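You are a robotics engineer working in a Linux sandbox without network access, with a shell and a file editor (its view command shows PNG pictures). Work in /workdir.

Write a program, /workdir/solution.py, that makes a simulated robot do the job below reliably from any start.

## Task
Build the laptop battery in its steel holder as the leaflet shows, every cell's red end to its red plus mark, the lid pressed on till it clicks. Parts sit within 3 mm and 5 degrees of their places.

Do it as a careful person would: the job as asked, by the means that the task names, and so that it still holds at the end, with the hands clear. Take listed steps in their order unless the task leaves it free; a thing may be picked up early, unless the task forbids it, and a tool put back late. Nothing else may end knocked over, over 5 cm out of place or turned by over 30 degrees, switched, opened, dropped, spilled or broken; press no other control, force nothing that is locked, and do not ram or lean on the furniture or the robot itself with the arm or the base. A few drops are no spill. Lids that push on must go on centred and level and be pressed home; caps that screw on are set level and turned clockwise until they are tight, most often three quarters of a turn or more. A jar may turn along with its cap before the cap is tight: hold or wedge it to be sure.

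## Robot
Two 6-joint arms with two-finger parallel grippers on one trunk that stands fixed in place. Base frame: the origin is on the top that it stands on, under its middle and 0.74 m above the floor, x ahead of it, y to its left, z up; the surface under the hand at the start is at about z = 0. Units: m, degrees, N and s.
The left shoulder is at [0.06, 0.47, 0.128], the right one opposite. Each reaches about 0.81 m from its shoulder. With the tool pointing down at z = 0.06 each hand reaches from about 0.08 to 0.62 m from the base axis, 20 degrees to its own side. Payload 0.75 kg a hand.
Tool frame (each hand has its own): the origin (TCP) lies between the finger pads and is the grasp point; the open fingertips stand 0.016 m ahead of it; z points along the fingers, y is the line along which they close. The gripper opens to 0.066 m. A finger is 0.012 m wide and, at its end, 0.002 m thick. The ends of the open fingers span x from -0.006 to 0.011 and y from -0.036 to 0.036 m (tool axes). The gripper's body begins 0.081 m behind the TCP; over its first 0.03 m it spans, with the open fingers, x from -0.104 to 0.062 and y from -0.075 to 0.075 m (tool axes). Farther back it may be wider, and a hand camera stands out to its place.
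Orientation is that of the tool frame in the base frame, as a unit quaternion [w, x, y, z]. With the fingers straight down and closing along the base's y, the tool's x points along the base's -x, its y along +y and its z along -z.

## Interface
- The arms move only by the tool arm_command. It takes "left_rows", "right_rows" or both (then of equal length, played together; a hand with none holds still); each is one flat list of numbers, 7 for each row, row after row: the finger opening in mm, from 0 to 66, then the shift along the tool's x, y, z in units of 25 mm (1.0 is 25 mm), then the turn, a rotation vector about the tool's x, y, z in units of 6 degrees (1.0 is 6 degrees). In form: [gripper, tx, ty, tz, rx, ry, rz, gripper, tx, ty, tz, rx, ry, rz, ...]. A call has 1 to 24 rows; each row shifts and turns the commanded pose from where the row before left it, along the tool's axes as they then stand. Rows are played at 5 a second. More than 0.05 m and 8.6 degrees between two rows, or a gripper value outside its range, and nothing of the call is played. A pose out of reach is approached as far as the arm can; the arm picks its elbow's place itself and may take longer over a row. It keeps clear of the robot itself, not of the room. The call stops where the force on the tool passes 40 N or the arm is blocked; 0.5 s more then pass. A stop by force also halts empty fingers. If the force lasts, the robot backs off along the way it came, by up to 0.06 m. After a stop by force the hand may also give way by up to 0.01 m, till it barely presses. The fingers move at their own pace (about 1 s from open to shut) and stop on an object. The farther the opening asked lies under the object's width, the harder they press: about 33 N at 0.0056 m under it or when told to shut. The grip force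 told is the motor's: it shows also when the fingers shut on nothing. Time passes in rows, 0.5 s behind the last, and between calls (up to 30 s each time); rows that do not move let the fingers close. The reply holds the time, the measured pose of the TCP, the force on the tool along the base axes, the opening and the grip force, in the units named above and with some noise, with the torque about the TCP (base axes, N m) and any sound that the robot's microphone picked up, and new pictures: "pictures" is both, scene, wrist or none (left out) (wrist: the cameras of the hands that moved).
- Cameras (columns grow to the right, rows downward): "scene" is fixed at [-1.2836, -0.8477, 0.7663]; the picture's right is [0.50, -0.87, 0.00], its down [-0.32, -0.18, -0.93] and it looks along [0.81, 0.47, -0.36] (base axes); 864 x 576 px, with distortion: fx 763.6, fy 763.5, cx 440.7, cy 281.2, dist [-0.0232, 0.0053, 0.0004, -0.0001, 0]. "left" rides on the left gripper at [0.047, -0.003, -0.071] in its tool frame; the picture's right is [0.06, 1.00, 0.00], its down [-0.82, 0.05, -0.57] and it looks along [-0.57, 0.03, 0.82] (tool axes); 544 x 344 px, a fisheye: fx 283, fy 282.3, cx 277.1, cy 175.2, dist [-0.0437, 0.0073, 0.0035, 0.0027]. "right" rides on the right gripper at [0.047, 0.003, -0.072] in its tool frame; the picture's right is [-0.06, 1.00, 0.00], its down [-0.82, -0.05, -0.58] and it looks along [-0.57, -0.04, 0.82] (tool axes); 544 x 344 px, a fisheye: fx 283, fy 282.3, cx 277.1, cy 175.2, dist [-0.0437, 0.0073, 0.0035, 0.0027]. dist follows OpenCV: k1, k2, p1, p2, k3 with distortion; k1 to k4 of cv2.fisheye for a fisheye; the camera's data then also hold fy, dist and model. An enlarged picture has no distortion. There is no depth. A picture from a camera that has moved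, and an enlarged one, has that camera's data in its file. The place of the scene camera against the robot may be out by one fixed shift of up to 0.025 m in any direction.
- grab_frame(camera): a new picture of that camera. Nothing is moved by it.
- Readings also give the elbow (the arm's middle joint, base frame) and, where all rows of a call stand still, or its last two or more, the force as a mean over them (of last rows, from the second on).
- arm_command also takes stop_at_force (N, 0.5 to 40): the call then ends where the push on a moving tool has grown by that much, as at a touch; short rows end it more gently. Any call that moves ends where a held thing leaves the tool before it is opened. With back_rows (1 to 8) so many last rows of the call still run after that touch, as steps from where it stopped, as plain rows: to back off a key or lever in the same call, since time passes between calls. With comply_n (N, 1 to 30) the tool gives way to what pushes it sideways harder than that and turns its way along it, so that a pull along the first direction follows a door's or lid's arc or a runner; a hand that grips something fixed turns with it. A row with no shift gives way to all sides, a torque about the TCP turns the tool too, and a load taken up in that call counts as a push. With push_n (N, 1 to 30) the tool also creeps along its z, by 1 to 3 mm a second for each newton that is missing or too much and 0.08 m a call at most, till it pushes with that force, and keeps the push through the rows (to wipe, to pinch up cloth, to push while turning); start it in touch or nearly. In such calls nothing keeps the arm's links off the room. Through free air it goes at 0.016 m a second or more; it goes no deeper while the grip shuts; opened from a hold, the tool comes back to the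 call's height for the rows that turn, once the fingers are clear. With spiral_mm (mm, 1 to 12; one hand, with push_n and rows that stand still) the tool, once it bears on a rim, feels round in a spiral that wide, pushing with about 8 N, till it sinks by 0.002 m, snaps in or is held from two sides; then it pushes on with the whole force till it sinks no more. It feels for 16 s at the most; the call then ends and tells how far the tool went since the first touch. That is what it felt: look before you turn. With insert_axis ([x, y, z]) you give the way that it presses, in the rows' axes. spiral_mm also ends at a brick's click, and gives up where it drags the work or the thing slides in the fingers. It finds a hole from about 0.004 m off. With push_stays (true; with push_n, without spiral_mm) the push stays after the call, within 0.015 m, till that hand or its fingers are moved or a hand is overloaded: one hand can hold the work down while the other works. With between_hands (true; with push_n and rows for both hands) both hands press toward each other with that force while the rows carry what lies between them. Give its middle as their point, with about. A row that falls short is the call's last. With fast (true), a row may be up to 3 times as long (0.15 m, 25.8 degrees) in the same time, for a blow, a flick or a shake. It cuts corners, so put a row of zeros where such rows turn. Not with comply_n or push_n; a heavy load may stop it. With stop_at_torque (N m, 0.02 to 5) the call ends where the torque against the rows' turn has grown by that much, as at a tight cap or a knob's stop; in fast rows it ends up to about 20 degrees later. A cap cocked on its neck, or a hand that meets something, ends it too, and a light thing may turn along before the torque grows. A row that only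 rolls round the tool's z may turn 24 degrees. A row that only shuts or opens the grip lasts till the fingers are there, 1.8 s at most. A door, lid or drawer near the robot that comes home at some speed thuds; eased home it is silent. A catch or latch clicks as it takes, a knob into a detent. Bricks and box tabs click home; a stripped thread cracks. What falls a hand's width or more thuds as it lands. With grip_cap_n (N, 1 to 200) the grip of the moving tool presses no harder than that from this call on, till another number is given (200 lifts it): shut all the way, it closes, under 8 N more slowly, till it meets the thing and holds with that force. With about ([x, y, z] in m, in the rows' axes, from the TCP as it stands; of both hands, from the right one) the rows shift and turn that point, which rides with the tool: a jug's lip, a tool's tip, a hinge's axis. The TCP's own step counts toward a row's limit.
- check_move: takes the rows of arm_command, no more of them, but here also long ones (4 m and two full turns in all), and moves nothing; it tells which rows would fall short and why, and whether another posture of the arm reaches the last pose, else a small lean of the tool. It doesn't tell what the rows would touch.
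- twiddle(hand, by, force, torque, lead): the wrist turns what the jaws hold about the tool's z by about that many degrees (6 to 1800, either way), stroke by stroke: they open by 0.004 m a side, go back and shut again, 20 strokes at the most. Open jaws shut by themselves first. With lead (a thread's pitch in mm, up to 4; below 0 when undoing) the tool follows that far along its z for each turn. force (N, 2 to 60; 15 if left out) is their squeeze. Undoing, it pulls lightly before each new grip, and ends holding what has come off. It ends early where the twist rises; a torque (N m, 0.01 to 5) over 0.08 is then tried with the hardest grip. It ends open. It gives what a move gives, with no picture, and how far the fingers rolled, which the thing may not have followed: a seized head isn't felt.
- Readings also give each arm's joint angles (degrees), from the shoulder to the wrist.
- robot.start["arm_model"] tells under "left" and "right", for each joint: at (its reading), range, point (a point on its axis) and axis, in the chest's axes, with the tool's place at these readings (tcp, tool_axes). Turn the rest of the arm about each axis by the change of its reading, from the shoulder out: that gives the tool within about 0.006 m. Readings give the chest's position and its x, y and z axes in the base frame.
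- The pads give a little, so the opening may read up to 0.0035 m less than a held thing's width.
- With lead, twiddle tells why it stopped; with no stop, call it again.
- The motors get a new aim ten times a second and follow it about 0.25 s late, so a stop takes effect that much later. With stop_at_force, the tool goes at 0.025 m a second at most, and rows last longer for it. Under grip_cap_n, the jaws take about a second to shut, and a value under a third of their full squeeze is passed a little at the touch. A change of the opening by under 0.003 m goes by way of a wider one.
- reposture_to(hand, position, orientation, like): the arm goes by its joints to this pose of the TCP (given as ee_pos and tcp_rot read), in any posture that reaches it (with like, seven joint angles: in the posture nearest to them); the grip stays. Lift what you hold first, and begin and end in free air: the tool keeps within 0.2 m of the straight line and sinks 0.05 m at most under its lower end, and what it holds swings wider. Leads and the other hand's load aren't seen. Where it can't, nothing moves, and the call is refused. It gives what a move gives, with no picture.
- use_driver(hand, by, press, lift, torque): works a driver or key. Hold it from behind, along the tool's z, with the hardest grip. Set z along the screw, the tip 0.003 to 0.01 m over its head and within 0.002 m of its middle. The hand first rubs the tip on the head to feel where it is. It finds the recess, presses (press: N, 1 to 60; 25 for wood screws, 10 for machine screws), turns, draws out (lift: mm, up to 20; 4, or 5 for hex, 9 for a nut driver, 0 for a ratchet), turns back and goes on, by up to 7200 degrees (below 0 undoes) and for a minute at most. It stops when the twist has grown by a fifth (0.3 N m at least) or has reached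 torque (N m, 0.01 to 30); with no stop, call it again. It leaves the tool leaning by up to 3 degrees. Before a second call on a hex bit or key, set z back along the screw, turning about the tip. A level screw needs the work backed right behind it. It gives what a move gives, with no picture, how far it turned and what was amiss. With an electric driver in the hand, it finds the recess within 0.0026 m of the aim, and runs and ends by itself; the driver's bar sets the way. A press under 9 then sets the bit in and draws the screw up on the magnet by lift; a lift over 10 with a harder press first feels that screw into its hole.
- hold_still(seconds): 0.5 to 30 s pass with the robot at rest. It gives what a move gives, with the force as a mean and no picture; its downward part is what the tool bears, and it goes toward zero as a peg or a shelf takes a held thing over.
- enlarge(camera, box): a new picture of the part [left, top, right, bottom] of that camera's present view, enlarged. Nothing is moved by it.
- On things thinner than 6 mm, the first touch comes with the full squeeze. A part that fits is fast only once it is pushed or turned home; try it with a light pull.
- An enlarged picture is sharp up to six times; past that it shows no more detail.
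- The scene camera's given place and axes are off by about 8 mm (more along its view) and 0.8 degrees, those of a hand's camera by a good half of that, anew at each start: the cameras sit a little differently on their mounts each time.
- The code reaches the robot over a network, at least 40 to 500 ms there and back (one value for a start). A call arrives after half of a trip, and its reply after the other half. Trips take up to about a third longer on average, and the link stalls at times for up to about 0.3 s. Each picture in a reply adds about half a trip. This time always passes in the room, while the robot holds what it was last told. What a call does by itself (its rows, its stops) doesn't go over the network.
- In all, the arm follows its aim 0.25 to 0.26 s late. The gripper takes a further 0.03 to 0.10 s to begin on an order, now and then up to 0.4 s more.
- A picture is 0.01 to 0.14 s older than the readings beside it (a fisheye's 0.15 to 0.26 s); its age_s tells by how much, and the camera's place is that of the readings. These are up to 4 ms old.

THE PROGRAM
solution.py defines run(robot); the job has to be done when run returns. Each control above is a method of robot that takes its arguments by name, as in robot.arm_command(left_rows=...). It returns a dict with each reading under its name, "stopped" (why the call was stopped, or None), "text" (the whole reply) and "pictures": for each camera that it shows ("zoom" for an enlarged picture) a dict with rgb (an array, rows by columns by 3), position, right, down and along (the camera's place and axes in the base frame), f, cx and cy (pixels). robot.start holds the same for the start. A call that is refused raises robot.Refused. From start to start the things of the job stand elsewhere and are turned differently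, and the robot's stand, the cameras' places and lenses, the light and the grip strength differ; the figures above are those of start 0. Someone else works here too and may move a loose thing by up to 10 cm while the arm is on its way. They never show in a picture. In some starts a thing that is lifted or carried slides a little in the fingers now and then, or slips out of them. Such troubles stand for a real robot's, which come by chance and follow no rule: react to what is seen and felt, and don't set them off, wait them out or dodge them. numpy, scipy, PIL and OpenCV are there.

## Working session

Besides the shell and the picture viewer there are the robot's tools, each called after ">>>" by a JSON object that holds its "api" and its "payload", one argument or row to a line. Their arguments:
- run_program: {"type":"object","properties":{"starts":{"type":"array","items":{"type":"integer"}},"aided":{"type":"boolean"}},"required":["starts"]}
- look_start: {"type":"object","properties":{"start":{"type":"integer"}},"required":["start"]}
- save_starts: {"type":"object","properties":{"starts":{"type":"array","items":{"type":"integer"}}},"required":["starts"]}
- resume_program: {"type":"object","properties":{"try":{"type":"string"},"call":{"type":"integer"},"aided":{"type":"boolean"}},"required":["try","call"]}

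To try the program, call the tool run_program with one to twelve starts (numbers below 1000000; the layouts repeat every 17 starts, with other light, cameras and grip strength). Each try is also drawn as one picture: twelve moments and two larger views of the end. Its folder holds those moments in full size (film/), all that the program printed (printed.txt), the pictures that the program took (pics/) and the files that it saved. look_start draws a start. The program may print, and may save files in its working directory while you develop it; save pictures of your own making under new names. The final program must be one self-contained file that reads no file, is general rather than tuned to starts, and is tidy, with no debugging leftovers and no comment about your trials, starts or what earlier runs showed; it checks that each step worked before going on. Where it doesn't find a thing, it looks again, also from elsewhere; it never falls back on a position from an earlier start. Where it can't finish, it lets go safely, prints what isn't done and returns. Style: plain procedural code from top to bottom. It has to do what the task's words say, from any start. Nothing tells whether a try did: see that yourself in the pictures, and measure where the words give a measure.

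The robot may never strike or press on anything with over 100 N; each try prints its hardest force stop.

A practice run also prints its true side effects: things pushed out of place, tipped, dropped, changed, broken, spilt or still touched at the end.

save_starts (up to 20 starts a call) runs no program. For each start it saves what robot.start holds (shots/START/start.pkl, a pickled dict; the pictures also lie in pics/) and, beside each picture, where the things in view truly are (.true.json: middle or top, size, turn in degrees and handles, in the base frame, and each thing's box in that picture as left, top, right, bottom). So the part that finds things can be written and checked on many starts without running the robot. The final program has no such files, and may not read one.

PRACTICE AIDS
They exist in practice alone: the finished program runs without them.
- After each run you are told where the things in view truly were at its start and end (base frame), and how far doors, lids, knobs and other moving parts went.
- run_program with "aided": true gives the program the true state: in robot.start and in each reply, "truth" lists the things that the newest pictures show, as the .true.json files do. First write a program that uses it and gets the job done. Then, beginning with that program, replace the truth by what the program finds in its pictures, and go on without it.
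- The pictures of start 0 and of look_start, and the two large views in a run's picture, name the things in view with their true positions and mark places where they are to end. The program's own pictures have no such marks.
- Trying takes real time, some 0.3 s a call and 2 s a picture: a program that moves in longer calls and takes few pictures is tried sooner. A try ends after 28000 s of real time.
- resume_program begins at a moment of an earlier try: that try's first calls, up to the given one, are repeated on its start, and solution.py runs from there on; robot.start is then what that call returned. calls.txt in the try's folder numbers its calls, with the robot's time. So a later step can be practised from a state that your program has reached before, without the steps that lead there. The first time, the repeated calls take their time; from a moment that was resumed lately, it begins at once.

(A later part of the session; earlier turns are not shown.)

```bash
cd /workdir/src && cat d_find.py
```

```text
# ---------------------------------------------------------------- finding things

SHOWN = 0.35  # the least score at which a thing counts as seen
# For each kind: the height of its tell-tale colours, those colours, the height of its origin and the least score in a map.
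LOOKS = {"shell": (5, ("red", "black"), 0, 0.35), "lid": (10, ("black",), 0, 0.4), "rack": (5, ("tan",), 0, 0.35),
         "cell": (15, ("green", "red"), 14, 0.4)}


def new_arm(robot, side, built):
    """An arm's state. Each arm keeps its own map of the things; both share the list of parts that are built in."""
    sign = 1 if side == "left" else -1
    arm = {"robot": robot, "side": side, "sign": sign, "shoulder": np.array([60.0, 470 * sign, 128]), "reply": robot.start,
           "errors": np.zeros(6), "strain": np.zeros(6), "opening": 66, "held": None, "things": {}, "shell": SEATS["shell"],
           "built": built}
    picture = robot.start["pictures"][side]
    camera = pose(*1000 * np.array(picture["position"]))
    camera[:3, :3] = Rotation.from_matrix(np.c_[picture["right"], picture["down"], picture["along"]]).as_matrix()
    arm["eye"] = inv(read_pose(arm)) @ camera
    return arm


def look(arm, zoom=0, toward=None):
    """A view from the hand's camera; zoom adds an enlargement, that many pixels wide, round a point."""
    play(arm, rest(arm, 2), pictures="wrist")
    pictures, hand = [arm["reply"]["pictures"][arm["side"]]], hand_pose(arm)
    if zoom:
        middle = project(pictures[0], moved(inv(hand @ arm["eye"]), [toward]))[0]
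        left, top = np.clip(middle - zoom / 2, 0, np.array(pictures[0]["rgb"].shape[1::-1]) - zoom).astype(int).tolist()
        pictures.append(arm["robot"].enlarge(camera=arm["side"], box=[left, top, left + zoom, top + zoom])["pictures"]["zoom"])
    gap = GRIPS[kind(arm["held"])]["width"] if arm["held"] else arm["opening"]
    return {"pictures": pictures, "hand": hand, "camera": hand @ arm["eye"], "joints": joints_at(arm, read_pose(arm)),
            "others": [(inv(arm["eye"]), fingers(gap))]}


def measure(view, things, names, doubt, *searches, riders=(), least=SHOWN):
    """Corrects the poses of the named things, as one rigid group, if the view shows them; tells how plainly it does.

    doubt and each search hold three shifts and three turns along the axes of the first thing.
    Riders go along with the group and hide parts of it.
    """
    first, lens = things[names[0]], inv(view["camera"])
    model = [(inv(first) @ things[name], SHAPES[kind(name)]) for name in names]
    model += [(inv(first) @ things[name], [dict(body, tint="hidden") for body in SHAPES[kind(name)]]) for name in riders]
    names = [*names, *riders]
    view = dict(view, others=view["others"] + [(lens @ things[name], SHAPES[kind(name)]) for name in things if name not in names])
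    guess = np.eye(4)
    for spans in searches:
        guess = guess @ from_twist(scan(view, model, lens @ first @ guess, spans, norm((lens @ first)[:3, 3]) / 100))
    found = first @ from_twist(fit([view], model, lambda _, x: lens @ first @ from_twist(x), doubt, to_twist(guess), (5, 3, 3, 2)))
    score = shown(view, model, lens @ found)
    if score > least:
        things.update({name: found @ place for name, (place, _) in zip(names, model)})
    return score


def find_fingers(arm):
    """Corrects where the camera sits on the hand, from its view of the open fingers."""
    view = dict(look(arm, 250, moved(hand_pose(arm), (0, 0, 5))), others=[])
    model, frame = [(np.eye(4), fingertips(66))], inv(arm["eye"])
    guess = scan(view, model, frame, (16, 16, 18, 0, 0, 0), 1.3)
    found = frame @ from_twist(fit([view], model, lambda _, x: frame @ from_twist(x), (8, 8, 8, 0.3, 0.3, 0.3), guess, (4, 3, 2)))
    if shown(view, model, found) < 0.6:
        return False
    arm["eye"] = inv(found)
    return True


def find_holder(arm):
    """The holder's rough pose, and the views from above that it took to find it."""
    views = []
    travel(arm, pose(z=110) @ hub(arm))
    for x, y in ((160, 30), (230, 70), (150, 120), (160, -60)):
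        go(arm, pose(x, y * arm["sign"], 180, -90 * arm["sign"], 15 + y / 10))
        views.append(look(arm))
        if arm["held"]:
            views[-1]["others"].append((inv(arm["eye"]) @ arm["grasp"], SHAPES[kind(arm["held"])]))
        score, holder = match(views, SHAPES["holder"], 14, ("blue", "yellow"), (150, 0), 170, 1)[0]
        if score > 0.6:
            return holder, views
    raise RuntimeError("the holder was not found")


def calibrate(arm):
    """Finds the holder, and the errors of the arm's joints from views of it."""
    holder, views = find_holder(arm)
    views = views[-1:]

    def placed(view, x):
        camera = hand_at(arm, view["joints"] + x[:6]) @ pose(pitch=x[6], roll=x[7]) @ arm["eye"]
        return inv(camera) @ holder @ pose(x[8], x[9], 0, x[10])

    model, doubt = [(np.eye(4), SHAPES["holder"])], (0.7, 1, 1, 3, 2, 3, 0.4, 0.4, 30, 30, 6)
    x = fit(views, model, placed, doubt, np.r_[arm["errors"], np.zeros(5)], (14, 10, 6, 3))
    fingers_found = False
    for spot in (pose(10, 0, 110), pose(20, 0, 45), pose(-45, 0, 55), pose(0, 0, 75, 60 * arm["sign"])):
        arm["errors"] = x[:6]
        go(arm, holder @ pose(x[8], x[9]) @ facing(arm, holder) @ spot)
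        fingers_found = fingers_found or find_fingers(arm)
        views.append(look(arm))
        x = fit(views, model, placed, doubt, x, (24, 16, 10, 6, 3, 2))
        if min(shown(view, model, placed(view, x)) for view in views) < 0.6:
            raise RuntimeError("the holder is not where it was seen")
    if not fingers_found:
        raise RuntimeError(f"the {arm['side']} camera does not show its fingers")
    arm["errors"], arm["eye"] = x[:6], pose(pitch=x[6], roll=x[7]) @ arm["eye"]
    arm["things"]["holder"] = holder @ pose(x[8], x[9], 0, x[10])


def survey(arm):
    """Views that cover the table on the arm's side."""
    views = []
    arm["opening"] = 66
    travel(arm, pose(z=110) @ hub(arm))
    for x, y in ((220, 250), (170, 330), (60, 270), (170, 130), (150, 30)):
        go(arm, pose(x, y * arm["sign"], 200, -90 * arm["sign"], min(20, 10 + y / 10)))
        views.append(look(arm))
    return views


def confirm(views, wanted, spot):
    """The score and the pose of a thing near that spot, on the table or on top of something, in the view that shows most of it."""
    model = [(spot, SHAPES[wanted])]
    view = max(views, key=lambda view: len(outline(view["pictures"][0], inv(view["camera"]), model, view["others"])["points"]))
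    sight, tries = view["camera"][:3, 3] - spot[:3, 3], []
    for raised in (0,) if wanted == "rack" else (0, 10, 20):
        for yaw in (0, 180) if wanted in ("lid", "rack") else (0,):
            group = {wanted: pose(*sight * raised / sight[2]) @ spot @ pose(yaw=yaw)}
            if wanted == "rack":
                group["board"] = group["rack"] @ RACKED["board"]
            tilt = 0.5 + raised / 2
            score = measure(view, group, list(group), (8, 8, 3, 0.01 if wanted == "cell" else tilt, tilt, 4), (9, 9, 0, 0, 0, 4))
            tries.append((score - raised / 300, group[wanted]))
        if max(score for score, _ in tries) > 0.8:
            break
    return max(tries, key=lambda found: found[0])


def spot_things(arm, views, wanted):
    """The poses of the loose things of that kind that the views show, the plainest first."""
    height, tints, base, least = LOOKS[wanted]
    found = match(views, SHAPES[wanted], height, tints, (140, 170 * arm["sign"]), 320, 9 if wanted == "cell" else 4)
    found = [confirm(views, wanted, pose(z=base) @ spot) for score, spot in found if score > least]
    spots = [seat_of(arm, name) for name in arm["built"] if kind(name) == wanted]
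    count = len(spots)
    for score, spot in sorted(found, key=lambda found: -found[0]):
        on_holder = np.all(np.abs(moved(inv(arm["things"]["holder"]), spot[:3, 3])[:2]) < (140, 65))
        if score > (0.78 if wanted == "cell" and not on_holder else 0.62) and all(norm(spot[:2, 3] - other[:2, 3]) > 14 for other in spots):
            spots.append(spot)
    return spots[count:]


def take_stock(arm):
    """Makes the arm's map of the loose things anew."""
    views, things = survey(arm), arm["things"]
    loose = [name for name in SEATS if name not in arm["built"]]
    for name in loose + ["rack"]:
        things.pop(name, None)
    for wanted in LOOKS:
        names = [name for name in loose + ["rack"] * ("board" in loose) if kind(name) == wanted]
        if names:
            things.update(zip(names, sorted(spot_things(arm, views, wanted)[:len(names)], key=lambda spot: -from_shoulder(arm, spot))))
    if "rack" in things:
        things.update({name: things["rack"] @ RACKED[name] for name in loose if name in RACKED})


def seat_of(arm, name):
    holder = arm["things"]["holder"]
    return holder @ SEATS[name] if name == "shell" else holder @ arm["shell"] @ SEATS[name]


def see_holder(arm, view, span=0):
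    """Corrects the pose of the holder, and of the shell in its corners; tells whether the view shows them."""
    built, holder = arm["built"], level(arm["things"]["holder"])
    things = dict(arm["things"], holder=holder)
    things.update({name: holder @ arm["shell"] @ (np.eye(4) if name == "shell" else SEATS[name]) for name in built})
    if measure(view, things, ["holder"] + built[:1], (4, 4, 1, 0.3, 0.3, 2), (span, span, 0, 0, 0, span / 6), riders=built[1:]) < 0.55:
        return False
    if built:
        measure(view, things, ["holder"], (0.7, 0.7, 0.01, 0.01, 0.01, 0.3), riders=built)
        measure(view, things, ["shell"], (0.7, 0.7, 0.01, 0.01, 0.01, 0.3), riders=built[1:])
        arm["shell"] = inv(things["holder"]) @ things["shell"]
    arm["things"].update(things)
    return True


def view_holder(arm, x, zoom=0, toward=(0, 0, 0)):
    """A view of the holder with the open hand over its x; follows the holder if it has been moved."""
    arm["opening"] = 66
    for _ in range(3):
        holder = arm["things"]["holder"]
        travel(arm, holder @ pose(x, 0, 56) @ facing(arm, holder))
        view = look(arm, zoom, moved(holder, toward))
        if see_holder(arm, view, 14):
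            return view
        arm["things"]["holder"] = find_holder(arm)[0]
    raise RuntimeError("the holder is not where it was seen")
```

```bash
cd /workdir/src && cat e_task.py; cat z_dev.py; cat build.sh
```

```text
# ---------------------------------------------------------------- taking a part

# For each kind: the hand's pose on it; the width held; the openings to take it and to let it go; the height over its
# seat at which it enters; the push that shows that it has landed; the width of the enlargements; how it may move in
# the fingers and how it may lie in its seat (a doubt and a search for each).
GRIPS = {"shell": {"hand": pose(z=3), "width": 55.3, "open": 66, "free": 66, "mouth": 8, "force": 6.5, "zoom": 0,
                   "slip": ((3, 0.2, 1.5, 1, 4, 1), (8, 0, 0, 0, 8, 0)), "play": ((2, 2, 2, 3, 2, 1), (3, 3, 4, 0, 0, 0))},
         "plate": {"hand": pose(z=10.5, yaw=90), "width": 3.6, "open": 16, "free": 30, "mouth": 10, "force": 3, "zoom": 190,
                   "slip": ((0.2, 3, 1, 2, 0.7, 0.7), (0, 9, 0, 0, 0, 0)), "play": ((1, 2, 2, 4, 4, 1), (3, 3, 4, 0, 0, 0))},
         "board": {"hand": pose(0, 2.4, 11.2), "width": 6.4, "open": 18, "free": 22, "mouth": 10, "force": 3.5, "zoom": 190,
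                   "slip": ((3, 0.2, 1, 1, 0.05, 1), (8, 0, 0, 0, 0, 0)), "play": ((2, 1, 2, 4, 1, 1), (3, 2, 4, 0, 0, 0))},
         "cell": {"hand": pose(z=-4.5), "width": 18, "open": 25, "free": 21.5, "mouth": 0, "force": 6, "zoom": 190,
                  "slip": ((3, 0.2, 1.5, 0.01, 4, 1), (8, 0, 0, 0, 8, 0)), "play": ((0.02, 1, 4, 0.01, 8, 1), (0, 2, 7, 0, 12, 0))},
         "lid": {"hand": pose(z=3.5), "width": 59, "open": 66, "free": 66, "mouth": 8, "force": 3, "zoom": 0,
                 "slip": ((3, 0.2, 1.5, 1, 4, 1), (8, 0, 0, 0, 8, 0)), "play": ((2, 2, 2, 3, 2, 1), (3, 3, 4, 0, 0, 0))}}


def facing(arm, frame):
    """No turn or a half turn, whichever makes a hand lined up with the frame look away from its shoulder."""
    return pose(yaw=180 * (frame[1, 0] * arm["sign"] > 0))


def choose_grip(arm, name):
    """The hand's pose on the part and the roll about the part's x that keeps the hand clear of the robot; None if none does."""
    grip, things = GRIPS[kind(name)]["hand"], arm["things"]
    grip = grip @ (pose(yaw=180 * (things["holder"][0, 1] < 0)) if kind(name) == "plate" else facing(arm, things["holder"]))
    by_shoulder = from_shoulder(arm, things[name]) < 200
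    if kind(name) != "cell" and not by_shoulder:
        return grip, 0
    away = outward(arm, things[name][:3, 3]) if by_shoulder else unit(things[name][:3, 3] * (1, 1, 0))
    for lean in (0, 7, 14, 20) if kind(name) == "cell" else (0,):
        roll = -lean * np.sign(away @ things[name][:3, 1])
        part, shallower = pose(*-6 * away) @ things[name] @ pose(roll=roll), pose(z=lean / 7) @ grip
        if in_reach(arm, route(arm, part @ pose(z=35) @ shallower) + [part @ shallower]):
            return shallower, roll
    return None


def draw_nearer(arm, name):
    """Draws a part, or the rack that it is in, a little away from the arm's foot."""
    things = arm["things"]
    if from_shoulder(arm, things[name]) > 200:
        raise RuntimeError(f"{name} is out of reach")
    middle, way = things[name][:3, 3], outward(arm, things[name][:3, 3])
    axis = things[name][:3, int(kind(name) == "cell")]
    spot = middle + 75 * axis * np.sign(axis @ way) + (0, 0, {"cell": -9, "lid": 14}.get(kind(name), 2))
    if name in RACKED and "rack" in things:
        spot = moved(things["rack"], (-68, 0, 5))
    drag(arm, spot, way, np.clip(172 - from_shoulder(arm, things[name]), 20, 32))


def roll_free(arm, name):
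    """Rolls a cell that lies against something a little toward the open table."""
    things = arm["things"]
    middle, across = things[name][:3, 3], level(things[name])[:3, 1]
    away = things["holder"][:3, 3] - middle
    for other in {"holder", "lid", "rack"} & set(things):
        local, body = moved(inv(things[other]), middle), SHAPES[other][0]["points"]
        gap = local - np.clip(local, body.min(0), body.max(0))
        if norm(gap) < 22:
            away = things[other][:3, :3] @ gap
    way = across * np.sign(across @ away)
    drag(arm, middle - 2 * way + (0, 0, 9), way, 18)


def holds(arm):
    width = GRIPS[kind(arm["held"])]["width"]
    return width - 2.4 < 1000 * reading(arm, "opening") < width + 1.5


def draw_out(arm):
    """Slides a long part out from under the arm's foot, just above the table."""
    hand = hand_pose(arm)
    for shift in range(0, 100, 5):
        shoulder = moved(inv(hand @ pose(shift)), arm["shoulder"])
        if norm(np.maximum(np.abs(shoulder[:2]) - (109, 30), 0)) > 125:
            break
    if shift:
        go(arm, hand @ pose(6, 0, 14, pitch=-3), hand @ pose(shift + 3, 0, 14, pitch=-3), stride=8)


def is_near(first, second, distance):
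    return norm(first[:3, 3] - second[:3, 3]) < distance


def pick(arm, name, grip, roll):
    spec, things = GRIPS[kind(name)], arm["things"]
    group = [other for other in RACKED if "rack" in things and other in things and is_near(things[other], things["rack"] @ RACKED[other], 10)]
    group = ["rack"] + group if name in group else [name]
    tilt = 0.4 if things[name][2, 2] > 0.9995 else 4
    tilts = (0.01 if kind(name) == "cell" else tilt, tilt)
    arm["opening"] = max(spec["open"], 45)
    travel(arm, things[name] @ pose(roll=roll) @ pose(z=55) @ grip)
    if measure(look(arm), things, group, (8, 8, 3, *tilts, 4), (15, 15, 0, 0, 0, 6)) < 0.55:
        raise RuntimeError(f"{name} is not where it was seen")
    go(arm, things[name] @ pose(roll=roll) @ pose(z=24) @ grip)
    view = look(arm, spec["zoom"] and 210, things[name][:3, 3])
    if measure(view, things, group, (2, 2, 2, *tilts, 1), (3, 3, 0, 0, 0, 0)) < 0.55:
        raise RuntimeError(f"{name} is not where it was seen")
    if name == "board":
        measure(view, things, [name], (2, 1, 0.5, 1, 0.1, 1), (5, 0, 0, 0, 0, 0))
    on_holder = is_near(things[name], seat_of(arm, name), 15)
    arm["opening"] = min(spec["open"], spec["free"]) if on_holder else spec["open"]
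    part = things[name] @ pose(roll=roll)
    height = glide(arm, part @ grip, part[:3, 2], force=4)
    ease(arm, 1.5)
    if kind(name) == "cell" and height + grip[2, 3] > 0.5 and not on_holder:
        rise(arm, 25)
        roll_free(arm, name)
        raise RuntimeError(f"the fingers do not get round {name}")
    if on_holder:
        set_opening(arm, 0, grip_cap_n=3)
    set_opening(arm, 0, grip_cap_n=200)
    arm["held"], arm["grasp"], arm["taken at"] = name, inv(grip) @ pose(z=-height), hand_pose(arm)
    if not holds(arm):
        raise RuntimeError(f"{name} was not gripped")
    if spec["width"] > 50:
        draw_out(arm)
    rise(arm, 15)


def arm_for(arms, name):
    """The arm that holds the part or is nearest to it; if neither knows where it is, they look for it."""
    for arm in list(arms):
        if not any(name in other["things"] for other in arms):
            make_room(arms, arm)
            take_stock(arm)
    seeing = [arm for arm in arms if name in arm["things"]]
    if not seeing:
        raise RuntimeError(f"{name} was not found")
    make_room(arms, max(seeing, key=lambda arm: (arm["held"] == name, arm["things"][name][1, 3] * arm["sign"] + 150 * (arm is arms[0]))))
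    return arms[0]


def make_room(arms, arm):
    """Parks the other arm, and puts this one first in the list."""
    arms.sort(key=lambda other: other is not arm)
    park(arms[1])


# ---------------------------------------------------------------- building a part in

def off_seat(arm, name):
    return to_twist(inv(seat_of(arm, name)) @ arm["things"][name])


def over_seat(arm, height):
    """The hand's pose with the held part that high over its seat; in the front row the finger must land on the wall."""
    ahead = 1.0 if SEATS[arm["held"]][1, 3] == FRONT_ROW else 0.0
    return seat_of(arm, arm["held"]) @ pose(0, -ahead, height) @ inv(arm["grasp"])


def look_at_held(arm, zoom=True):
    """Corrects how the held part lies in the fingers, and gives the view."""
    name = arm["held"]
    view = look(arm, zoom and GRIPS[kind(name)]["zoom"], moved(hand_pose(arm), (-15, 0, -5)))
    held = {name: view["hand"] @ arm["grasp"]}
    measure(view, held, [name], *GRIPS[kind(name)]["slip"], least=0.2)
    arm["things"][name], arm["grasp"] = held[name], inv(view["hand"]) @ held[name]
    if not holds(arm):
        raise RuntimeError(f"{name} has slipped out of the fingers")
    return view


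def bring(arm):
    """Carries the held part to its seat, and follows the holder if it has been moved.

    A wide part hides the holder, so the camera looks from beside it; that only tells whether it still stands there.
    """
    wide, followed = GRIPS[kind(arm["held"])]["width"] > 50, False
    for _ in range(3):
        holder, shell = arm["things"]["holder"], arm["shell"]
        beside = pose(70 if holder[0, 3] < 180 else -70, 75 * arm["sign"]) if wide else np.eye(4)
        travel(arm, beside @ over_seat(arm, 48))
        if see_holder(arm, look_at_held(arm, zoom=False), 14):
            if wide and not followed and is_near(holder, arm["things"]["holder"], 5):
                arm["things"]["holder"], arm["shell"] = holder, shell
            return
        arm["things"]["holder"], followed = find_holder(arm)[0], True
    raise RuntimeError("the holder is not where it was seen")


def lower(arm, slack):
    """Lowers the held part into its seat; tells whether it went in, but for the slack."""
    name = arm["held"]
    spec = GRIPS[kind(name)]
    go(arm, over_seat(arm, 34 if kind(name) == "cell" else 27), stride=10)
    view = look_at_held(arm)
    if spec["width"] < 50:
        see_holder(arm, view)
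    if name == "lid":
        # It centres itself from just over the rim; in the fingers it would jolt the shell and tip the plates.
        glide(arm, over_seat(arm, spec["mouth"] + 1), force=spec["force"])
        look_at_held(arm)
        line_up(arm, over_seat(arm, spec["mouth"]), 218)
        set_opening(arm, spec["free"])
        return True
    height = glide(arm, over_seat(arm, 0), mouth=spec["mouth"], force=spec["force"], beyond=3)
    if kind(name) != "cell":
        return height < slack
    look_at_held(arm)
    off = off_seat(arm, name)
    print(name, "held", off.round(1))
    return off[2] < 8 + slack and abs(off[4]) < 12


def open_fingers(arm):
    """Opens the fingers round the held part; if they wedge between walls, it first takes the part a little higher."""
    opening = GRIPS[kind(arm["held"])]["free"]
    ease(arm, 1.5)
    for _ in range(3):
        set_opening(arm, opening, grip_cap_n=200)
        if 1000 * reading(arm, "opening") > opening - 1.3:
            return
        set_opening(arm, 0)
        slide(arm, np.array([0, 0, 1.0]), 2, 0.55)
    set_opening(arm, opening)


def bed_cell(arm, name):
    """Lets the cell sink into its bay; if one end stays on a rib, it slides the cell toward its low end."""
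    open_fingers(arm)
    arm["things"][name] = seat = seat_of(arm, name)
    score = measure(look(arm, 200, moved(hand_pose(arm), (-15, 0, -5))), arm["things"], [name], *GRIPS["cell"]["play"])
    pitch = off_seat(arm, name)[4]
    print(name, "bedded", score, off_seat(arm, name).round(1))
    if abs(pitch) > 2:
        set_opening(arm, 0, grip_cap_n=15)
        slide(arm, np.sign(pitch) * seat[:3, 0], 3.5)


def let_go(arm):
    open_fingers(arm)
    arm["held"] = None
    rise(arm, 25)


def inspect(arm, name):
    """Looks slantwise at the part just let go; tells whether it sits in its seat, and gives the view."""
    things = arm["things"]
    arm["opening"] = 66
    go(arm, put_at(hand_pose(arm), seat_of(arm, name)[:3, 3] * (1, 1, 0) + (0, 0, 58)) @ pose(-5 if kind(name) == "plate" else -45))
    things[name] = seat_of(arm, name)
    view = look(arm, GRIPS[kind(name)]["zoom"] and 220, things[name][:3, 3])
    see_holder(arm, view, 3)
    things[name] = seat_of(arm, name)
    score = measure(view, things, [name], *GRIPS[kind(name)]["play"])
    points = np.vstack([body["points"] for body in SHAPES[kind(name)]])
    raised = (moved(inv(seat_of(arm, name)) @ things[name], points) - points)[:, 2].max()
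    off = off_seat(arm, name)
    print(name, "seated", round(score, 2), off.round(1), round(raised, 1))
    if score < 0.45:
        raise RuntimeError(f"{name} is not in its seat")
    return raised < 3.3 and (kind(name) != "cell" or abs(off[4]) < 2.5), view


def build_in(arms, name):
    for _ in range(6):
        arm = arm_for(arms, name)
        if not arm["held"]:
            grip = choose_grip(arm, name)
            if not grip:
                draw_nearer(arm, name)
                take_stock(arm)
                continue
            if GRIPS[kind(name)]["width"] > 50:
                view_holder(arm, -67 * facing(arm, arm["things"]["holder"])[0, 0])
            pick(arm, name, *grip)
        bring(arm)
        # A part that has slid down in the fingers lands early, so the slack grows from try to try.
        for slack in (2.4, 3, 3.6, 4.2, 4.8, 5.4):
            if lower(arm, slack):
                break
            ease(arm)
            rise(arm, 30)
        else:
            raise RuntimeError(f"{name} does not go in")
        if kind(name) == "cell":
            bed_cell(arm, name)
        let_go(arm)
        seated, view = inspect(arm, name)
        if seated:
            arm["built"].append(name)
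            return view
    raise RuntimeError(f"{name} does not sit in its seat")


# ---------------------------------------------------------------- setting parts upright and closing the lid

PLATES = ("plate 1", "plate 2")
LEAN = 1.3  # how far the top of an upright plate may seem to be from over its slot


def lean_of(arm, view, name):
    """How far the top of a plate is from over its slot, along the holder's x; zero if the view does not show it."""
    things = dict(arm["things"], **{name: seat_of(arm, name)})
    measure(view, things, [name], (1, 1, 0.02, 0.02, 6, 0.5), (4, 0, 0, 0, 0, 0))
    lean = moved(inv(seat_of(arm, name)) @ things[name], (0, 0, 17))[0]
    print(name, "lean", lean)
    return lean


def straighten(arms, name):
    """Pushes a leaning plate upright with the edge of one finger, between the rows of cells; tells whether it had to."""
    arm = arms[0]
    for count in range(5):
        lean = lean_of(arm, view_holder(arm, 67 * np.sign(SEATS[name][0, 3]), 220, SEATS[name][:3, 3]), name)
        if abs(lean) < LEAN:
            return count > 0
        side, seat, turn = np.sign(lean), seat_of(arm, name), facing(arm, arm["things"]["holder"])
        start = seat @ pose(17 * side, 34.5, 13.5) @ turn
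        go(arm, pose(z=22) @ start)
        glide(arm, start, force=3)
        ease(arm)
        for _ in range(30):
            gap = side * moved(inv(seat), hand_pose(arm)[:3, 3])[0] - 7.5
            if gap < -1 or gap < 3 and side * lean_of(arm, look(arm), name) < 0.9:
                break
            inch(arm, start, -side * seat[:3, 0], 1.5 if gap > 4.5 else 0.6)
        go(arm, seat @ pose(24 * side, 34.5, 17) @ turn, stride=4)
        rise(arm, 20)
    raise RuntimeError(f"{name} does not stay upright")


def board_lean(arm):
    """How many degrees the board leans to the rear, from where its connector is against the shell's wall."""
    view = view_holder(arm, 0, 100, (0, 22, 28))
    things = dict(arm["things"], board=seat_of(arm, "board") @ pose(y=0.8))
    if measure(view, things, ["board"], (2, 1, 0.01, 0.01, 0.01, 0.3), (3, 0, 0, 0, 0, 0)) < SHOWN:
        raise RuntimeError("the board is not in its slot")
    return ((inv(things["shell"]) @ things["board"])[1, 3] - 19.73) / 0.16


def right_board(arms):
    """Tips a leaning board toward the cells with one finger, which levers its foot to the back of the slot, and eases it back."""
    arm = arms[0]
    for count in range(8):
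        lean = board_lean(arm)
        print("board", "lean", lean)
        if lean < 1.2 + count / 4:
            return
        shell = arm["things"]["shell"]
        glide(arm, shell @ pose(0, -2.5, 16) @ facing(arm, shell), force=3)
        ease(arm, 3)
        slide(arm, -shell[:3, 1], 9 + moved(inv(arm["things"]["holder"]), hand_pose(arm)[:3, 3])[1])
        print("board", "pushed", moved(inv(arm["things"]["holder"]), hand_pose(arm)[:3, 3]).round(1))
        go(arm, pose(*16 * shell[:3, 1] + (0, 0, 2)) @ hand_pose(arm), stride=0.35)
        rise(arm, 20)
    raise RuntimeError("the board does not stay upright")


def set_upright(arms):
    """Sets the board and the plates upright, till one round finds nothing to do."""
    for _ in range(4):
        right_board(arms)
        if not any([straighten(arms, name) for name in PLATES]):
            return
    raise RuntimeError("the plates do not stay upright")


def press_lid(arms):
    """Presses on the lid with the shut fingers till it snaps; the push leans so that the soft arm does not drag it."""
    arm = arms[0]
    for x in (0, 45, -45):
        arm["opening"] = 0
        spot = seat_of(arm, "lid") @ pose(x, 0, 15) @ facing(arm, arm["things"]["holder"])
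        travel(arm, pose(z=25) @ spot)
        glide(arm, spot, force=2.5, beyond=4)
        way = unit((0, 0, -1) - 0.5 * outward(arm, spot[:3, 3]))
        snapped = any(press(arm, way, force) for force in (10, 19, 24, 30))
        for force in (8, 1):
            press(arm, way, force)
        slide(arm, -way, 3)
        rise(arm, 20)
        if snapped:
            if not inspect(arm, "lid")[0]:
                raise RuntimeError("the lid does not sit level")
            return
    raise RuntimeError("the lid has not clicked")


# ---------------------------------------------------------------- the job

def back_off(arm):
    """After a trouble: opens fingers that have lost their part, lifts the hand and forgets the loose things."""
    if arm["held"] and not holds(arm):
        set_opening(arm, GRIPS[kind(arm["held"])]["free"])
        arm["held"] = None
    if hand_pose(arm)[2, 3] < 50:
        rise(arm, 25)
    if not arm["held"]:
        arm["things"] = {name: place for name, place in arm["things"].items() if name in arm["built"] + ["holder"]}


def attempt(step, arms, *details):
    """Does a step of the job, and starts it again after a trouble."""
    for left in reversed(range(6)):
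        try:
            return step(arms, *details)
        except (RuntimeError, arms[0]["robot"].Refused) as trouble:
            print("trouble", trouble)
            back_off(arms[0])
            if not left:
                raise


def get_ready(arms, arm):
    make_room(arms, arm)
    calibrate(arm)
    take_stock(arm)


def clear_away(arm):
    """Puts back what the hand still holds, and takes the hand out of the way."""
    if arm["held"]:
        travel(arm, pose(z=30) @ arm["taken at"])
        glide(arm, arm["taken at"], force=3)
        let_go(arm)
    arm["opening"] = 66
    park(arm)


def run(robot):
    built = []
    arms = [new_arm(robot, side, built) for side in ("left", "right")]
    try:
        for arm in arms:
            go(arm, pose(220, 330 * arm["sign"], 210), pose(220, 330 * arm["sign"], 200, -90 * arm["sign"]))
        for arm in list(arms):
            attempt(get_ready, arms, arm)
        for name in SEATS:
            if name == "lid":
                attempt(set_upright, arms)
            view = attempt(build_in, arms, name)
            for plate in [plate for plate in PLATES if plate in built and name != "lid" and abs(lean_of(arms[0], view, plate)) > LEAN]:
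                attempt(straighten, arms, plate)
        attempt(press_lid, arms)
        print("The battery is built and its lid has clicked.")
    except (RuntimeError, robot.Refused) as trouble:
        print(f"Stopped, as {trouble}. Not done:", ", ".join([name for name in SEATS if name not in built] + ["pressing the lid on"]))
    for arm in arms:
        try:
            clear_away(arm)
        except (RuntimeError, robot.Refused) as trouble:
            print(f"The {arm['side']} hand is not clear: {trouble}")


# ---- development only ----
import pickle as _pickle, re as _re, time as _time, traceback as _tb
np.set_printoptions(precision=2,suppress=True,linewidth=200)
_D={'n':0}
def _say(*a):
    if 'txt' in _D: print(_D['n'],*a,file=_D['txt'],flush=True)
def _strip(x):
    if isinstance(x,dict): return {k:_strip(v) for k,v in x.items() if k not in('rgb','robot')}
    if isinstance(x,(list,tuple)): return type(x)(_strip(v) for v in x)
    return x
def _put(x): _pickle.dump(_strip(x),_D['log']); _D['log'].flush()
class _Rec:
    def __init__(s,robot):
        s._r=robot; s.start=robot.start; s.Refused=robot.Refused; _put(('start',{},robot.start))
    def __getattr__(s,n):
        f=getattr(s._r,n)
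        def call(**k):
            _D['n']+=1
            try: r=f(**k)
            except s.Refused as e:
                _say('REFUSED',n,e); raise
            for c,p in r.get('pictures',{}).items(): p['file']='%03d_%s.png'%(_D['n'],c)
            x=[l for l in r['text'].split('\n') if not _re.match('left_|right_|chest|time_s|right joints allow|left joints allow|stops so far',l)]
            if x and n not in('enlarge','grab_frame','check_move'): _say('TEXT',r['stopped'],' | '.join(x)[:400])
            if 'truth' in r: _D['truth']=r['truth']
            _put((n,k,r)); return r
        return call
def _wrap(name,after,before=None):
    f=globals()[name]
    def g(*a,**k):
        b=before(*a,**k) if before else None; t=_time.process_time(); out=f(*a,**k); after(out,b,_time.process_time()-t,*a,**k); return out
    globals()[name]=g
def _m(out,b,t,view,things,names,doubt,*spans,riders=(),least=0):
    _put(('measure',dict(n=_D['n'],view=view,things=b,names=list(names),doubt=doubt,spans=spans,riders=list(riders),after=dict(things)),out))
    _say('measure',names[0],len(names),'%.2f'%out,to_twist(inv(b[names[0]])@things[names[0]]).round(1),'%.1fs'%t)
def _note():
    if 'job' in _D: _put(('note',_D['job'],None))
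def _state(about):
    T=_D.get('truth',[]); sh=[x for x in T if 'holder' in x['name']]; w=str(about).split()[0] if about else ''
    if not sh: return ''
    S=pose(*1000*np.array(sh[0]['centre']),sh[0]['yaw']); out=[]
    for x in T:
        p=moved(inv(S),1000*np.array(x['centre']))
        if w in x['name'] and about in SEATS and norm(p[:2]-SEATS[about][:2,3])<14: out.append('(%.0f,%.0f,z%.0f,t%d)'%(*(p[:2]-SEATS[about][:2,3]),1000*x['centre'][2],x['tilt']))
    return ' '.join(out)
def _all(tag): _say(tag,' '.join(n[:2]+_state(n) for n in SEATS))
_print=print
def print(*a,**k):
    if 'file' in k: _print(*a,**k)
    else: _say('PRINT',*[round(x,2) if isinstance(x,float) else x for x in a],'|',_state(a[0] if a and isinstance(a[0],str) else '')); _D.get('loud') and _print(*a)
_run=run
def run(robot):
    _D['log']=open('log.pkl','wb'); _D['txt']=open('dev.txt','w')
    _wrap('measure',_m,lambda view,things,*a,**k:dict(things))
    _wrap('match',lambda out,b,t,views,shape,h,tints,*a:(_put(('match',dict(views=views,args=(h,tints)+a),out)),_say('match',tints,[(round(float(s),2),int(p[0,3]),int(p[1,3]),int(yaw_of(p))) for s,p in out],'%.1fs'%t)))
    _wrap('calibrate',lambda out,b,t,arm:(_say('calibrate',arm['errors'],to_twist(arm['eye']@inv(b)),to_twist(arm['things']['holder']),'%.1fs'%t),_put(('arm',arm,None))),lambda arm:arm['eye'])
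    _wrap('slide',lambda out,b,t,arm,way,*a:_say('slide',_D['n']-b[0],'steps',(hand_pose(arm)-b[1])[:3,3].round(1),reading(arm,'contact_force')),lambda arm,*a:(_D['n'],hand_pose(arm)))
    _wrap('new_arm',lambda out,*a:(_D.setdefault('job',[]).append(out),_put(('arm',out,None))))
    _wrap('drag',lambda *a:None,lambda arm,*a:_say('PRINT drag',*a))
    _wrap('press_lid',lambda *a:None,lambda *a:_all('before press'))
    _wrap('set_upright',lambda *a:_all('upright'))
    _wrap('glide',lambda out,b,t,arm,goal,*a,**k:(_put(('glide',dict(arm=arm,goal=goal,n0=b,n=_D['n']),out)),_say('glide',_D['n']-b,'steps h=%.1f'%out,to_twist(inv(goal)@hand_pose(arm)).round(1),reading(arm,'contact_force'))),lambda *a,**k:_D['n'])
    _wrap('set_opening',lambda out,b,t,arm,*a,**k:_say('opening',a,1000*reading(arm,'opening'),reading(arm,'grip_force')))
    _wrap('pick',lambda *a,**k:None,lambda arm,name,g,roll:_say('== pick',name,arm['side'],'roll',roll,'d=%d'%from_shoulder(arm,arm['things'][name]),'t=',arm['reply']['time_s']))
    for _n in ('choose_grip','pick','bring','park','lower','inspect','straighten','right_board','back_off','take_stock','press_lid'): _wrap(_n,lambda *a,**k:_note(),lambda *a,**k:_note())
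    try: _run(_Rec(robot))
    except Exception: _say(_tb.format_exc()); _print('CRASH')
    _all('END')
#!/bin/sh
cd /workdir/src && cat a_geometry.py b_vision.py c_motion.py d_find.py e_task.py > main.py && cat main.py "$@" > ../solution.py && python3 -m py_compile ../solution.py
```

```bash
cd /workdir/src && cat pl.py t8.py v.py raw.py mk.py e7.py e9.py sm.py ed.py; ls ../runs
```

```text
import sys,re,glob,numpy as np
for b in sys.argv[1:]:
  for d in sorted(glob.glob('/workdir/runs/%03d_*'%int(b)),key=lambda d:int(d.split('start')[1])):
    out={'1':[],'2':[]}
    for l in open(d+'/dev.txt'):
        m=re.match(r'(\d+) PRINT plate (\d) lean (\S+) \|.*,t(\d+)',l)
        if m: out[m[2]].append('%.1f'%float(m[3])+('' if m[4]=='0' else 't'+m[4]))
    if out['1']: print(d.split('start')[1],' '.join(out['1'][:12]),'|',' '.join(out['2'][:12]))
# rack height by model, against the height at which the part bottomed in its seat
from v import *
import re
old=SHAPES['rack']; new=[box((-105,105),(-30,30),(0,5),'tan')]+old[1:]
for s in range(17,29):
    run='26:%d'%s; L=load(run); last=None; out=[]
    for t,k,r in L:
        if t=='measure' and k['names'][0]=='rack' and len(k['view']['pictures'])>1: last=k; stage=0
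        elif t=='measure' and last and stage==1 and k['names'][0][:5] in('plate','board') and len(k['names'])==1: sc=r
        elif t=='glide' and last:
            if stage==0: hp=r; stage=1; sc=0
            elif k['arm']['held']:
                fill(run,last['view']); z=[]
                for m in (old,new):
                    SHAPES['rack']=m; th=dict(last['things']); measure(last['view'],th,last['names'],(2,2,6,.4,.4,1),*last['spans']); z.append(th[k['arm']['held']][2,3]-5)
                g=inv(k['arm']['grasp'])[2,3]
                out.append('%s z%.1f/%.1f/%.1f pick%.1f grasp%.1f(%.2f) real%.1f'%(k['arm']['held'][::6],last['after'][k['arm']['held']][2,3]-5,*z,GRIPS[kind(k['arm']['held'])]['hand'][2,3]+hp,g,sc,g+r)); last=None
    print(s,' | '.join(out))
import os; os.environ['OMP_NUM_THREADS']=os.environ['OPENBLAS_NUM_THREADS']='1'
from main import *
import main, pickle, sys, glob
np.set_printoptions(precision=2,suppress=True,linewidth=200)
def rundir(run):
    a,b=run.split(':'); return f'/workdir/runs/{int(a):03d}_start{b}'
def load(run):
    out=[]
    with open(rundir(run)+'/log.pkl','rb') as f:
        while True:
            try: out.append(pickle.load(f))
            except (EOFError,pickle.UnpicklingError): break
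    files=sorted((os.path.basename(f) for f in glob.glob(rundir(run)+'/pics/*.png')),key=lambda f:int(f.split('_')[0]))
    mine=[p['file'] for t,k,r in calls(out)[1:] for p in r.get('pictures',{}).values()]
    FILES[run]={}
    for cam in ('left','right','zoom','scene'):
        m=[f for f in mine if cam in f]; g=[f for f in files if cam in f]
        FILES[run].update(zip(m,g[len(g)-len(m):]))
    return out
FILES={}
def calls(L): return [l for l in L if l[0] not in('measure','match','arm','glide','note')]
def fill(run,view):
    for p in view['pictures']: p['rgb']=cv2.imread(rundir(run)+'/pics/'+FILES[run][p['file']])[...,::-1].copy()
    return view
def sheet(ims,cols,out='m1.png',scale=1):
    w=max(i.shape[1] for i in ims); rows=[]
    for k in range(0,len(ims),cols):
        g=ims[k:k+cols]; W=np.zeros((max(i.shape[0] for i in g),w*cols,3),np.uint8)
        for j,i in enumerate(g): W[:i.shape[0],j*w:j*w+i.shape[1]]=i
        rows.append(W)
    W=np.vstack(rows)
    if scale!=1: W=cv2.resize(W,None,fx=scale,fy=scale,interpolation=cv2.INTER_AREA if scale<1 else cv2.INTER_CUBIC)
    cv2.imwrite('/workdir/pics/'+out,W[...,::-1])
def bright(rgb,label):
    im=np.ascontiguousarray((255*(rgb/255)**.65).astype(np.uint8)); cv2.putText(im,label,(3,14),0,.5,(255,255,0),1,cv2.LINE_AA); return im
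def overlay(im,p,view,things,names):
    lens=inv(view['camera']); others=view['others']+[(lens@things[n],SHAPES[kind(n)]) for n in things if n not in names]
    b=outline(p,lens,[(things[n],SHAPES[kind(n)]) for n in names],others)
    if len(b['points'])<2: return
    find_edges(b,4); ok=(b['clear']>.2)&(norm(b['edges']-b['pixels'],axis=1)<1.6)
    for q,o in zip(b['pixels'],ok): cv2.circle(im,tuple(np.round(q*16).astype(int)),12,(0,255,0) if o else (255,0,255),-1,cv2.LINE_AA,4)
def images(run,ns,L=None):
    L=L or load(run); ims=[]
    for n in ns:
        for f in sorted(f for f in FILES[run] if f.startswith(f'{n:03d}_')):
            im=bright(cv2.imread(rundir(run)+'/pics/'+FILES[run][f])[...,::-1],f'{run} {n}'); done=set()
            for t,k,r in L[::-1]:
                if t=='measure':
                    for p in k['view']['pictures']:
                        if p['file']==os.path.basename(f) and not set(k['names'])<=done:
                            if not done: things=k['after']
                            fill(run,k['view']); overlay(im,p,k['view'],things,[m for m in k['names'] if m not in done and m in things]); done|=set(k['names'])
            ims.append(im)
    return ims
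if __name__=='__main__':
    ims=[]
    for a in sys.argv[1:]:
        if ':' in a: run=a; L=load(run)
        elif '-' in a: ims+=images(run,range(int(a.split('-')[0]),int(a.split('-')[1])+1),L)
        else: ims+=images(run,[int(a)],L)
    ims.sort(key=lambda i:i.shape[0]); sheet(ims,min(3,len(ims)))
from v import *
ims=[]
for a in sys.argv[1:]:
    if ':' in a: run=a; L=load(run)
    else:
        for f in sorted(f for f in FILES[run] if f.startswith(f'{int(a.rstrip("z")):03d}_') and (not a.endswith('z') or 'zoom' in f)):
            ims.append(bright(cv2.imread(rundir(run)+'/pics/'+FILES[run][f])[...,::-1],f'{run} {a}'))
ims.sort(key=lambda i:i.shape[0]); sheet(ims,min(3,len(ims)))
# usage: mk.py RUN CALL exp.py  -> dev solution with the state at that call embedded as ARMS, THINGS
from v import *
import base64, subprocess
L=load(sys.argv[1]); n=int(sys.argv[2]); arms={}; things={}; c=-1; job=None
for t,k,r in L:
    if t=='arm': arms[k['side']]=k
    elif t=='glide': arms[k['arm']['side']]=k['arm']; last=k['arm']['side']
    elif t=='measure': things=k['after']
    elif t=='note': job=k; last=None
    elif t!='match':
        c+=1
        if c>n: break
def plain(x):
    if isinstance(x,np.ndarray): return 'np.array(%r)'%x.tolist()
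    if isinstance(x,dict): return '{'+','.join('%r:%s'%(k,plain(v)) for k,v in x.items() if k!='reply')+'}'
    if isinstance(x,list): return '['+','.join(map(plain,x))+']'
    if isinstance(x,np.generic): return repr(x.item())
    return repr(x)
open('_state.py','w').write('\nARMS=%s\nTHINGS=%s\nJOB=%s\nLAST=%r\n'%(plain(arms),plain(things),plain(job),last)+'''
def _arms(robot):
    for a in ARMS.values(): a.update(robot=robot,reply=robot.start); _put(('arm',a,None))
    return ARMS
def _job(robot):
    built=JOB[0]['built']; _D['job']=JOB
    for a in JOB:
        if a['side']==LAST: a.update(ARMS[LAST])
        a.update(robot=robot,reply=robot.start,built=built); _put(('arm',a,None))
    JOB.sort(key=lambda a:hand_pose(a)[2,3])
    return JOB
def _all(tag): _say(tag,' '.join(n[:2]+_state(n) for n in SEATS))
def _truth(arm,name):
    return [((1000*np.array(x['centre'])).round().tolist(),x['yaw'],x['tilt']) for x in arm['reply'].get('truth',[]) if name in x['name']]
''')
subprocess.run(['./build.sh','z_dev.py','_state.py']+sys.argv[3:])
def _swing(arm,length,stride):
    now=hand_pose(arm); ang=np.degrees(length/norm((now[:3,3]-arm['shoulder'])[:2])); S=pose(*arm['shoulder'])
    go(arm,S@pose(yaw=ang)@inv(S)@now,stride=stride)
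def _run(robot):
    arms=_job(robot); arm=arms[0]; H=lambda:arm['things']['holder']; out=[]
    def st(tag):
        p=moved(inv(H()),hand_pose(arm)[:3,3]); f=reading(arm,'contact_force')@H()[:3,:3]
        out.append('%s %.1f,%.1f,%.1f F%.0f %s'%(tag,*p,f[1],_state('board')))
    for trial in range(12):
        lean=board_lean(arm); out.append('L%.1f'%lean)
        sh=arm['things']['shell']; turn=facing(arm,H())
        if trial%3==2:
            arm['opening']=0; g=sh@pose(0,-16,19)@turn; go(arm,pose(z=20)@g); glide(arm,g,force=2,beyond=3); st('touch')
            for k in range(3): arm['reply']=robot.hold_still(seconds=15); out.append(_state('board')[-3:-1])
            ease(arm); rise(arm,25); arm['opening']=66
        glide(arm,sh@pose(0,-2.5,16)@turn,force=3); st('down')
        sign=np.sign(np.cross((0,0,1),outward(arm,sh[:3,3]))@sh[:3,1])
        for k in range(25):
            y=moved(inv(H()),hand_pose(arm)[:3,3])[1]
            if y<-9.3 or (reading(arm,'contact_force')@H()[:3,1])>4: break
            _swing(arm,-sign*(1.5 if y>-7.5 else 0.8),0.8)
        st('in%d'%k)
        _swing(arm,sign*14,0.6 if trial%2 else 0.3); st('out')
        rise(arm,20); out.append(_state('board')); _say(' | '.join(out)); out.clear()
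    _say(board_lean(arm))
def _run(robot):
    arms=_job(robot); arms.sort(key=lambda a:a['side']!='left'); arm=arms[0]; out=[]
    _wrap('go',lambda o,b,t,arm,*a,**k: out.append('%.0f,%.1f F%.0f'%(from_shoulder(arm,hand_pose(arm)),hand_pose(arm)[2,3],reading(arm,'contact_force')[2])))
    def rep(a,w): _say('R',' | '.join(out[-24::2])); out.clear(); take_stock(a); _say('T',_truth(a,w),[int(from_shoulder(a,v)) for k,v in a['things'].items() if k not in a['built']])
    _say('T',_truth(arm,'cell rack'))
    draw_nearer(arm,'cell 5'); rep(arm,'cell rack')
    draw_nearer(arm,'cell 6'); rep(arm,'cell rack')
    make_room(arms,arms[1]); arm=arms[0]; take_stock(arm); _say('T',arm['things']['lid'][:3,3])
    m=arm['things']['lid'][:3,3]; drag(arm,m+(0,30,14),outward(arm,m),25); rep(arm,'lid'); _say('T',arm['things']['lid'][:3,3])
import sys,glob,re
for d in sorted(glob.glob('/workdir/runs/%03d_*'%int(sys.argv[1])),key=lambda d:int(d.split('start')[1])):
    L=open(d+'/dev.txt').read().split('\n'); out=[]; last=None; part=''; picks={}
    for l in L:
        m=re.match(r'(\d+) == pick (.*) (left|right)',l)
        if m: part=m[2]; picks[part]=picks.get(part,0)+1
        m=re.match(r'(\d+) PRINT (trouble|Stopped|The \w+ hand) (.*) \|',l)
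        if m:
            if m[3]==last: out[-1]+='*'
            else: out.append('%s[%s]%s'%(m[1],part,m[3][:38]))
            last=m[3]
        if 'Traceback' in l: out.append('CRASH')
    def tl(tag):
        x=[l for l in L if re.match(r'\d+ '+tag,l)]
        return ''.join(re.findall(r'(?:pl|bo)\([^)]*,t(\d+)\)',x[-1]) and [t+',' for t in re.findall(r'(?:pl|bo)\([^)]*,t(\d+)\)',x[-1])]) if x else '-'
    ok=any('lid has clicked' in l for l in L)
    print(d.split('start')[1],'DONE' if ok else 'FAIL','tilts',tl('upright'),tl('before press'),tl('END'),'repicks',{k:v for k,v in picks.items() if v>1},'|','; '.join(out))
import re
def sub(f,a,b):
    s=open(f).read(); assert s.count(a)==1,(f,a,s.count(a)); open(f,'w').write(s.replace(a,b))
def fn(f,name,b):
    s=open(f).read(); m=re.search(r'^def %s\(.*?(?=^def |^# ---|^[A-Z]+ = |\Z)'%name,s,re.S|re.M); open(f,'w').write(s[:m.start()]+(b.strip('\n')+'\n\n\n' if b else '')+s[m.end():])
002_start3
003_start3
004_start3
005_start3
006_start3
006_start5
007_start3
008_start0
008_start1
008_start10
008_start2
008_start7
008_start9
009_start0
010_start0
010_start2
011_start0
012_start0
013_start0
013_start10
013_start2
013_start3
013_start5
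013_start7
013_start9
014_start0
014_start2
014_start9
015_start0
016_start0
017_start0
018_start0
018_start1
018_start13
018_start5
019_start13
020_start13
021_start13
022_start13
023_start13
024_start13
025_start13
026_start17
026_start18
026_start19
026_start20
026_start21
026_start22
026_start23
026_start24
026_start25
026_start26
026_start27
026_start28
027_start18
028_start18
029_start0
030_start22
030_start23
030_start25
030_start26
031_start22
```

```bash
cd /workdir/src && python3 -W ignore pl.py 26 30; grep -h "plate . lean" ../runs/030_start25/dev.txt | head -30; grep -h "plate . lean" ../runs/030_start23/dev.txt | head -20
```

```text
17 0.7 -0.0 0.9 -0.0 0.7 0.2 0.0 0.4 -0.1 0.5 | 0.7 0.6 0.4 0.0 0.3 0.5 1.3 -0.1 -0.5 -0.5
18 1.4 1.0 0.6 0.8 -0.0 0.7 2.4 0.6 0.0 0.6 0.0 0.2 | 1.1 0.8 0.6 0.1 0.0 0.8 0.6 -0.8 -0.1
19 0.8 -0.4 0.7 -0.0 0.4 0.2 0.0 0.4 1.5 0.2 0.4 | 1.5 -1.3 1.1 0.2 1.0 0.8 0.1 0.3 0.3 0.6 1.2 -0.5
20 0.8 | 
21 0.8 -2.7t9 -1.6t9 -0.1t9 -1.5t9 -0.2t10 -1.5t9 0.4t9 -1.5t9 -1.4t9 0.5 0.9 | 0.9 0.4 0.3 -0.1 0.5 0.4 -0.2 -0.4 -0.5
22 2.9t9 2.9t9 -0.6 2.7t8 -0.7 0.3 | 
23 0.7 0.1 1.0 -0.0 0.6 -0.2 0.0 0.6 | 0.8 0.5 0.4 0.1 2.7 0.5 0.5 -0.3
26 0.7 -0.1 -1.2 0.0 -0.4t4 -1.3t7 0.0t7 | 0.8 0.6 0.5 -0.0 0.7 0.8
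27 0.8 0.0 -0.2 | 0.6 0.2
28 0.8 -0.6 -0.8 -0.0 0.4 0.6 0.0 0.2 -0.7 -0.1 | 0.8 0.5 0.3 0.1 0.9 1.6t5 1.8t5 2.2t5 0.2t2 0.9 -1.6 1.6
22 0.3t3 -0.3 1.4 0.9 0.0 0.8 0.6 -0.0 | -1.6t9 -2.7t9 1.2t5 0.1 1.1 0.9 0.3 0.7 2.1t7 2.5t7 0.8t4 0.8
23 3.1t9 3.0t9 0.4t3 0.2 -0.6 -0.7 0.0 0.6 0.3 -0.0 1.9t8 2.1t8 | 1.1 0.8 0.7 0.4 3.1 0.9 0.8 -1.6 0.1
25 -1.3t7 -1.7t9 -1.5t9 0.2t9 -1.4t9 0.0t9 -1.5t9 0.3t9 -1.6t9 0.4t8 -1.5t9 1.3t5 | 1.1 0.3 0.4 0.2 0.1 0.2 -0.4
26 0.8 -0.1 -1.1 0.0 0.5 0.2 -0.0 | 3.0t8 2.8t8 0.0 -0.5 0.6 0.4 -0.1 0.5 0.8
205 PRINT plate 1 lean -1.3 | (-0,-2,z23,t7)
260 PRINT plate 1 lean -1.66 | (-0,-2,z23,t9)
260 PRINT plate 2 lean 1.15 | (-0,-0,z23,t0)
264 PRINT plate 1 lean -1.5 | (-0,-2,z23,t9)
279 PRINT plate 1 lean 0.24 | (-0,-2,z23,t9)
284 PRINT plate 1 lean -1.42 | (-0,-2,z23,t9)
309 PRINT plate 1 lean 0.03 | (1,-2,z22,t9)
314 PRINT plate 1 lean -1.51 | (1,-2,z22,t9)
342 PRINT plate 1 lean 0.35 | (1,-2,z22,t9)
347 PRINT plate 1 lean -1.56 | (1,-2,z22,t9)
372 PRINT plate 1 lean 0.43 | (1,-2,z22,t8)
377 PRINT plate 1 lean -1.51 | (1,-2,z22,t9)
402 PRINT plate 1 lean 1.29 | (1,-2,z22,t5)
407 PRINT plate 1 lean -1.47 | (1,-2,z23,t9)
435 PRINT plate 1 lean 0.4 | (1,-2,z23,t9)
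440 PRINT plate 1 lean -1.46 | (1,-2,z23,t9)
467 PRINT plate 1 lean -1.07 | (1,-2,z23,t9)
470 PRINT plate 1 lean 0.36 | (1,-2,z23,t9)
475 PRINT plate 1 lean -1.48 | (1,-2,z23,t9)
500 PRINT plate 1 lean 0.55 | (1,-2,z22,t9)
505 PRINT plate 1 lean -1.48 | (1,-2,z22,t9)
534 PRINT plate 1 lean 0.5 | (1,-2,z22,t9)
539 PRINT plate 1 lean -1.51 | (1,-2,z22,t9)
566 PRINT plate 1 lean 0.16 | (1,-2,z22,t9)
571 PRINT plate 1 lean -1.5 | (1,-2,z22,t9)
596 PRINT plate 1 lean 0.14 | (1,-2,z22,t9)
601 PRINT plate 1 lean -1.51 | (1,-2,z22,t9)
627 PRINT plate 1 lean 0.44 | (1,-2,z22,t9)
632 PRINT plate 1 lean -1.49 | (1,-2,z22,t9)
657 PRINT plate 1 lean -0.06 | (1,-2,z22,t9)
167 PRINT plate 1 lean 3.08 | (2,-1,z22,t9)
171 PRINT plate 1 lean 3.04 | (2,-1,z22,t9)
196 PRINT plate 1 lean 0.36 | (1,-1,z22,t3)
201 PRINT plate 1 lean 0.21 | (-0,-1,z23,t0)
256 PRINT plate 1 lean -0.6 | (-0,-1,z23,t0)
256 PRINT plate 2 lean 1.09 | (1,-1,z23,t0)
312 PRINT plate 1 lean -0.7 | (0,0,z23,t0)
312 PRINT plate 2 lean 0.82 | (-0,-0,z23,t0)
376 PRINT plate 1 lean 0.0 | (-1,0,z23,t0)
376 PRINT plate 2 lean 0.73 | (-0,1,z23,t0)
446 PRINT plate 1 lean 0.64 | (-0,-1,z23,t0)
446 PRINT plate 2 lean 0.41 | (-0,-0,z23,t0)
505 PRINT plate 1 lean 0.35 | (-0,-1,z23,t0)
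505 PRINT plate 2 lean 3.15 | (-0,-0,z23,t0)
508 PRINT plate 2 lean 0.89 | (-0,-0,z23,t0)
570 PRINT plate 1 lean -0.0 | (-0,-2,z23,t0)
570 PRINT plate 2 lean 0.75 | (-0,-1,z23,t0)
644 PRINT plate 1 lean 1.92 | (1,0,z22,t8)
644 PRINT plate 2 lean -1.63 | (-0,-0,z23,t0)
647 PRINT plate 1 lean 2.12 | (1,0,z22,t8)
```

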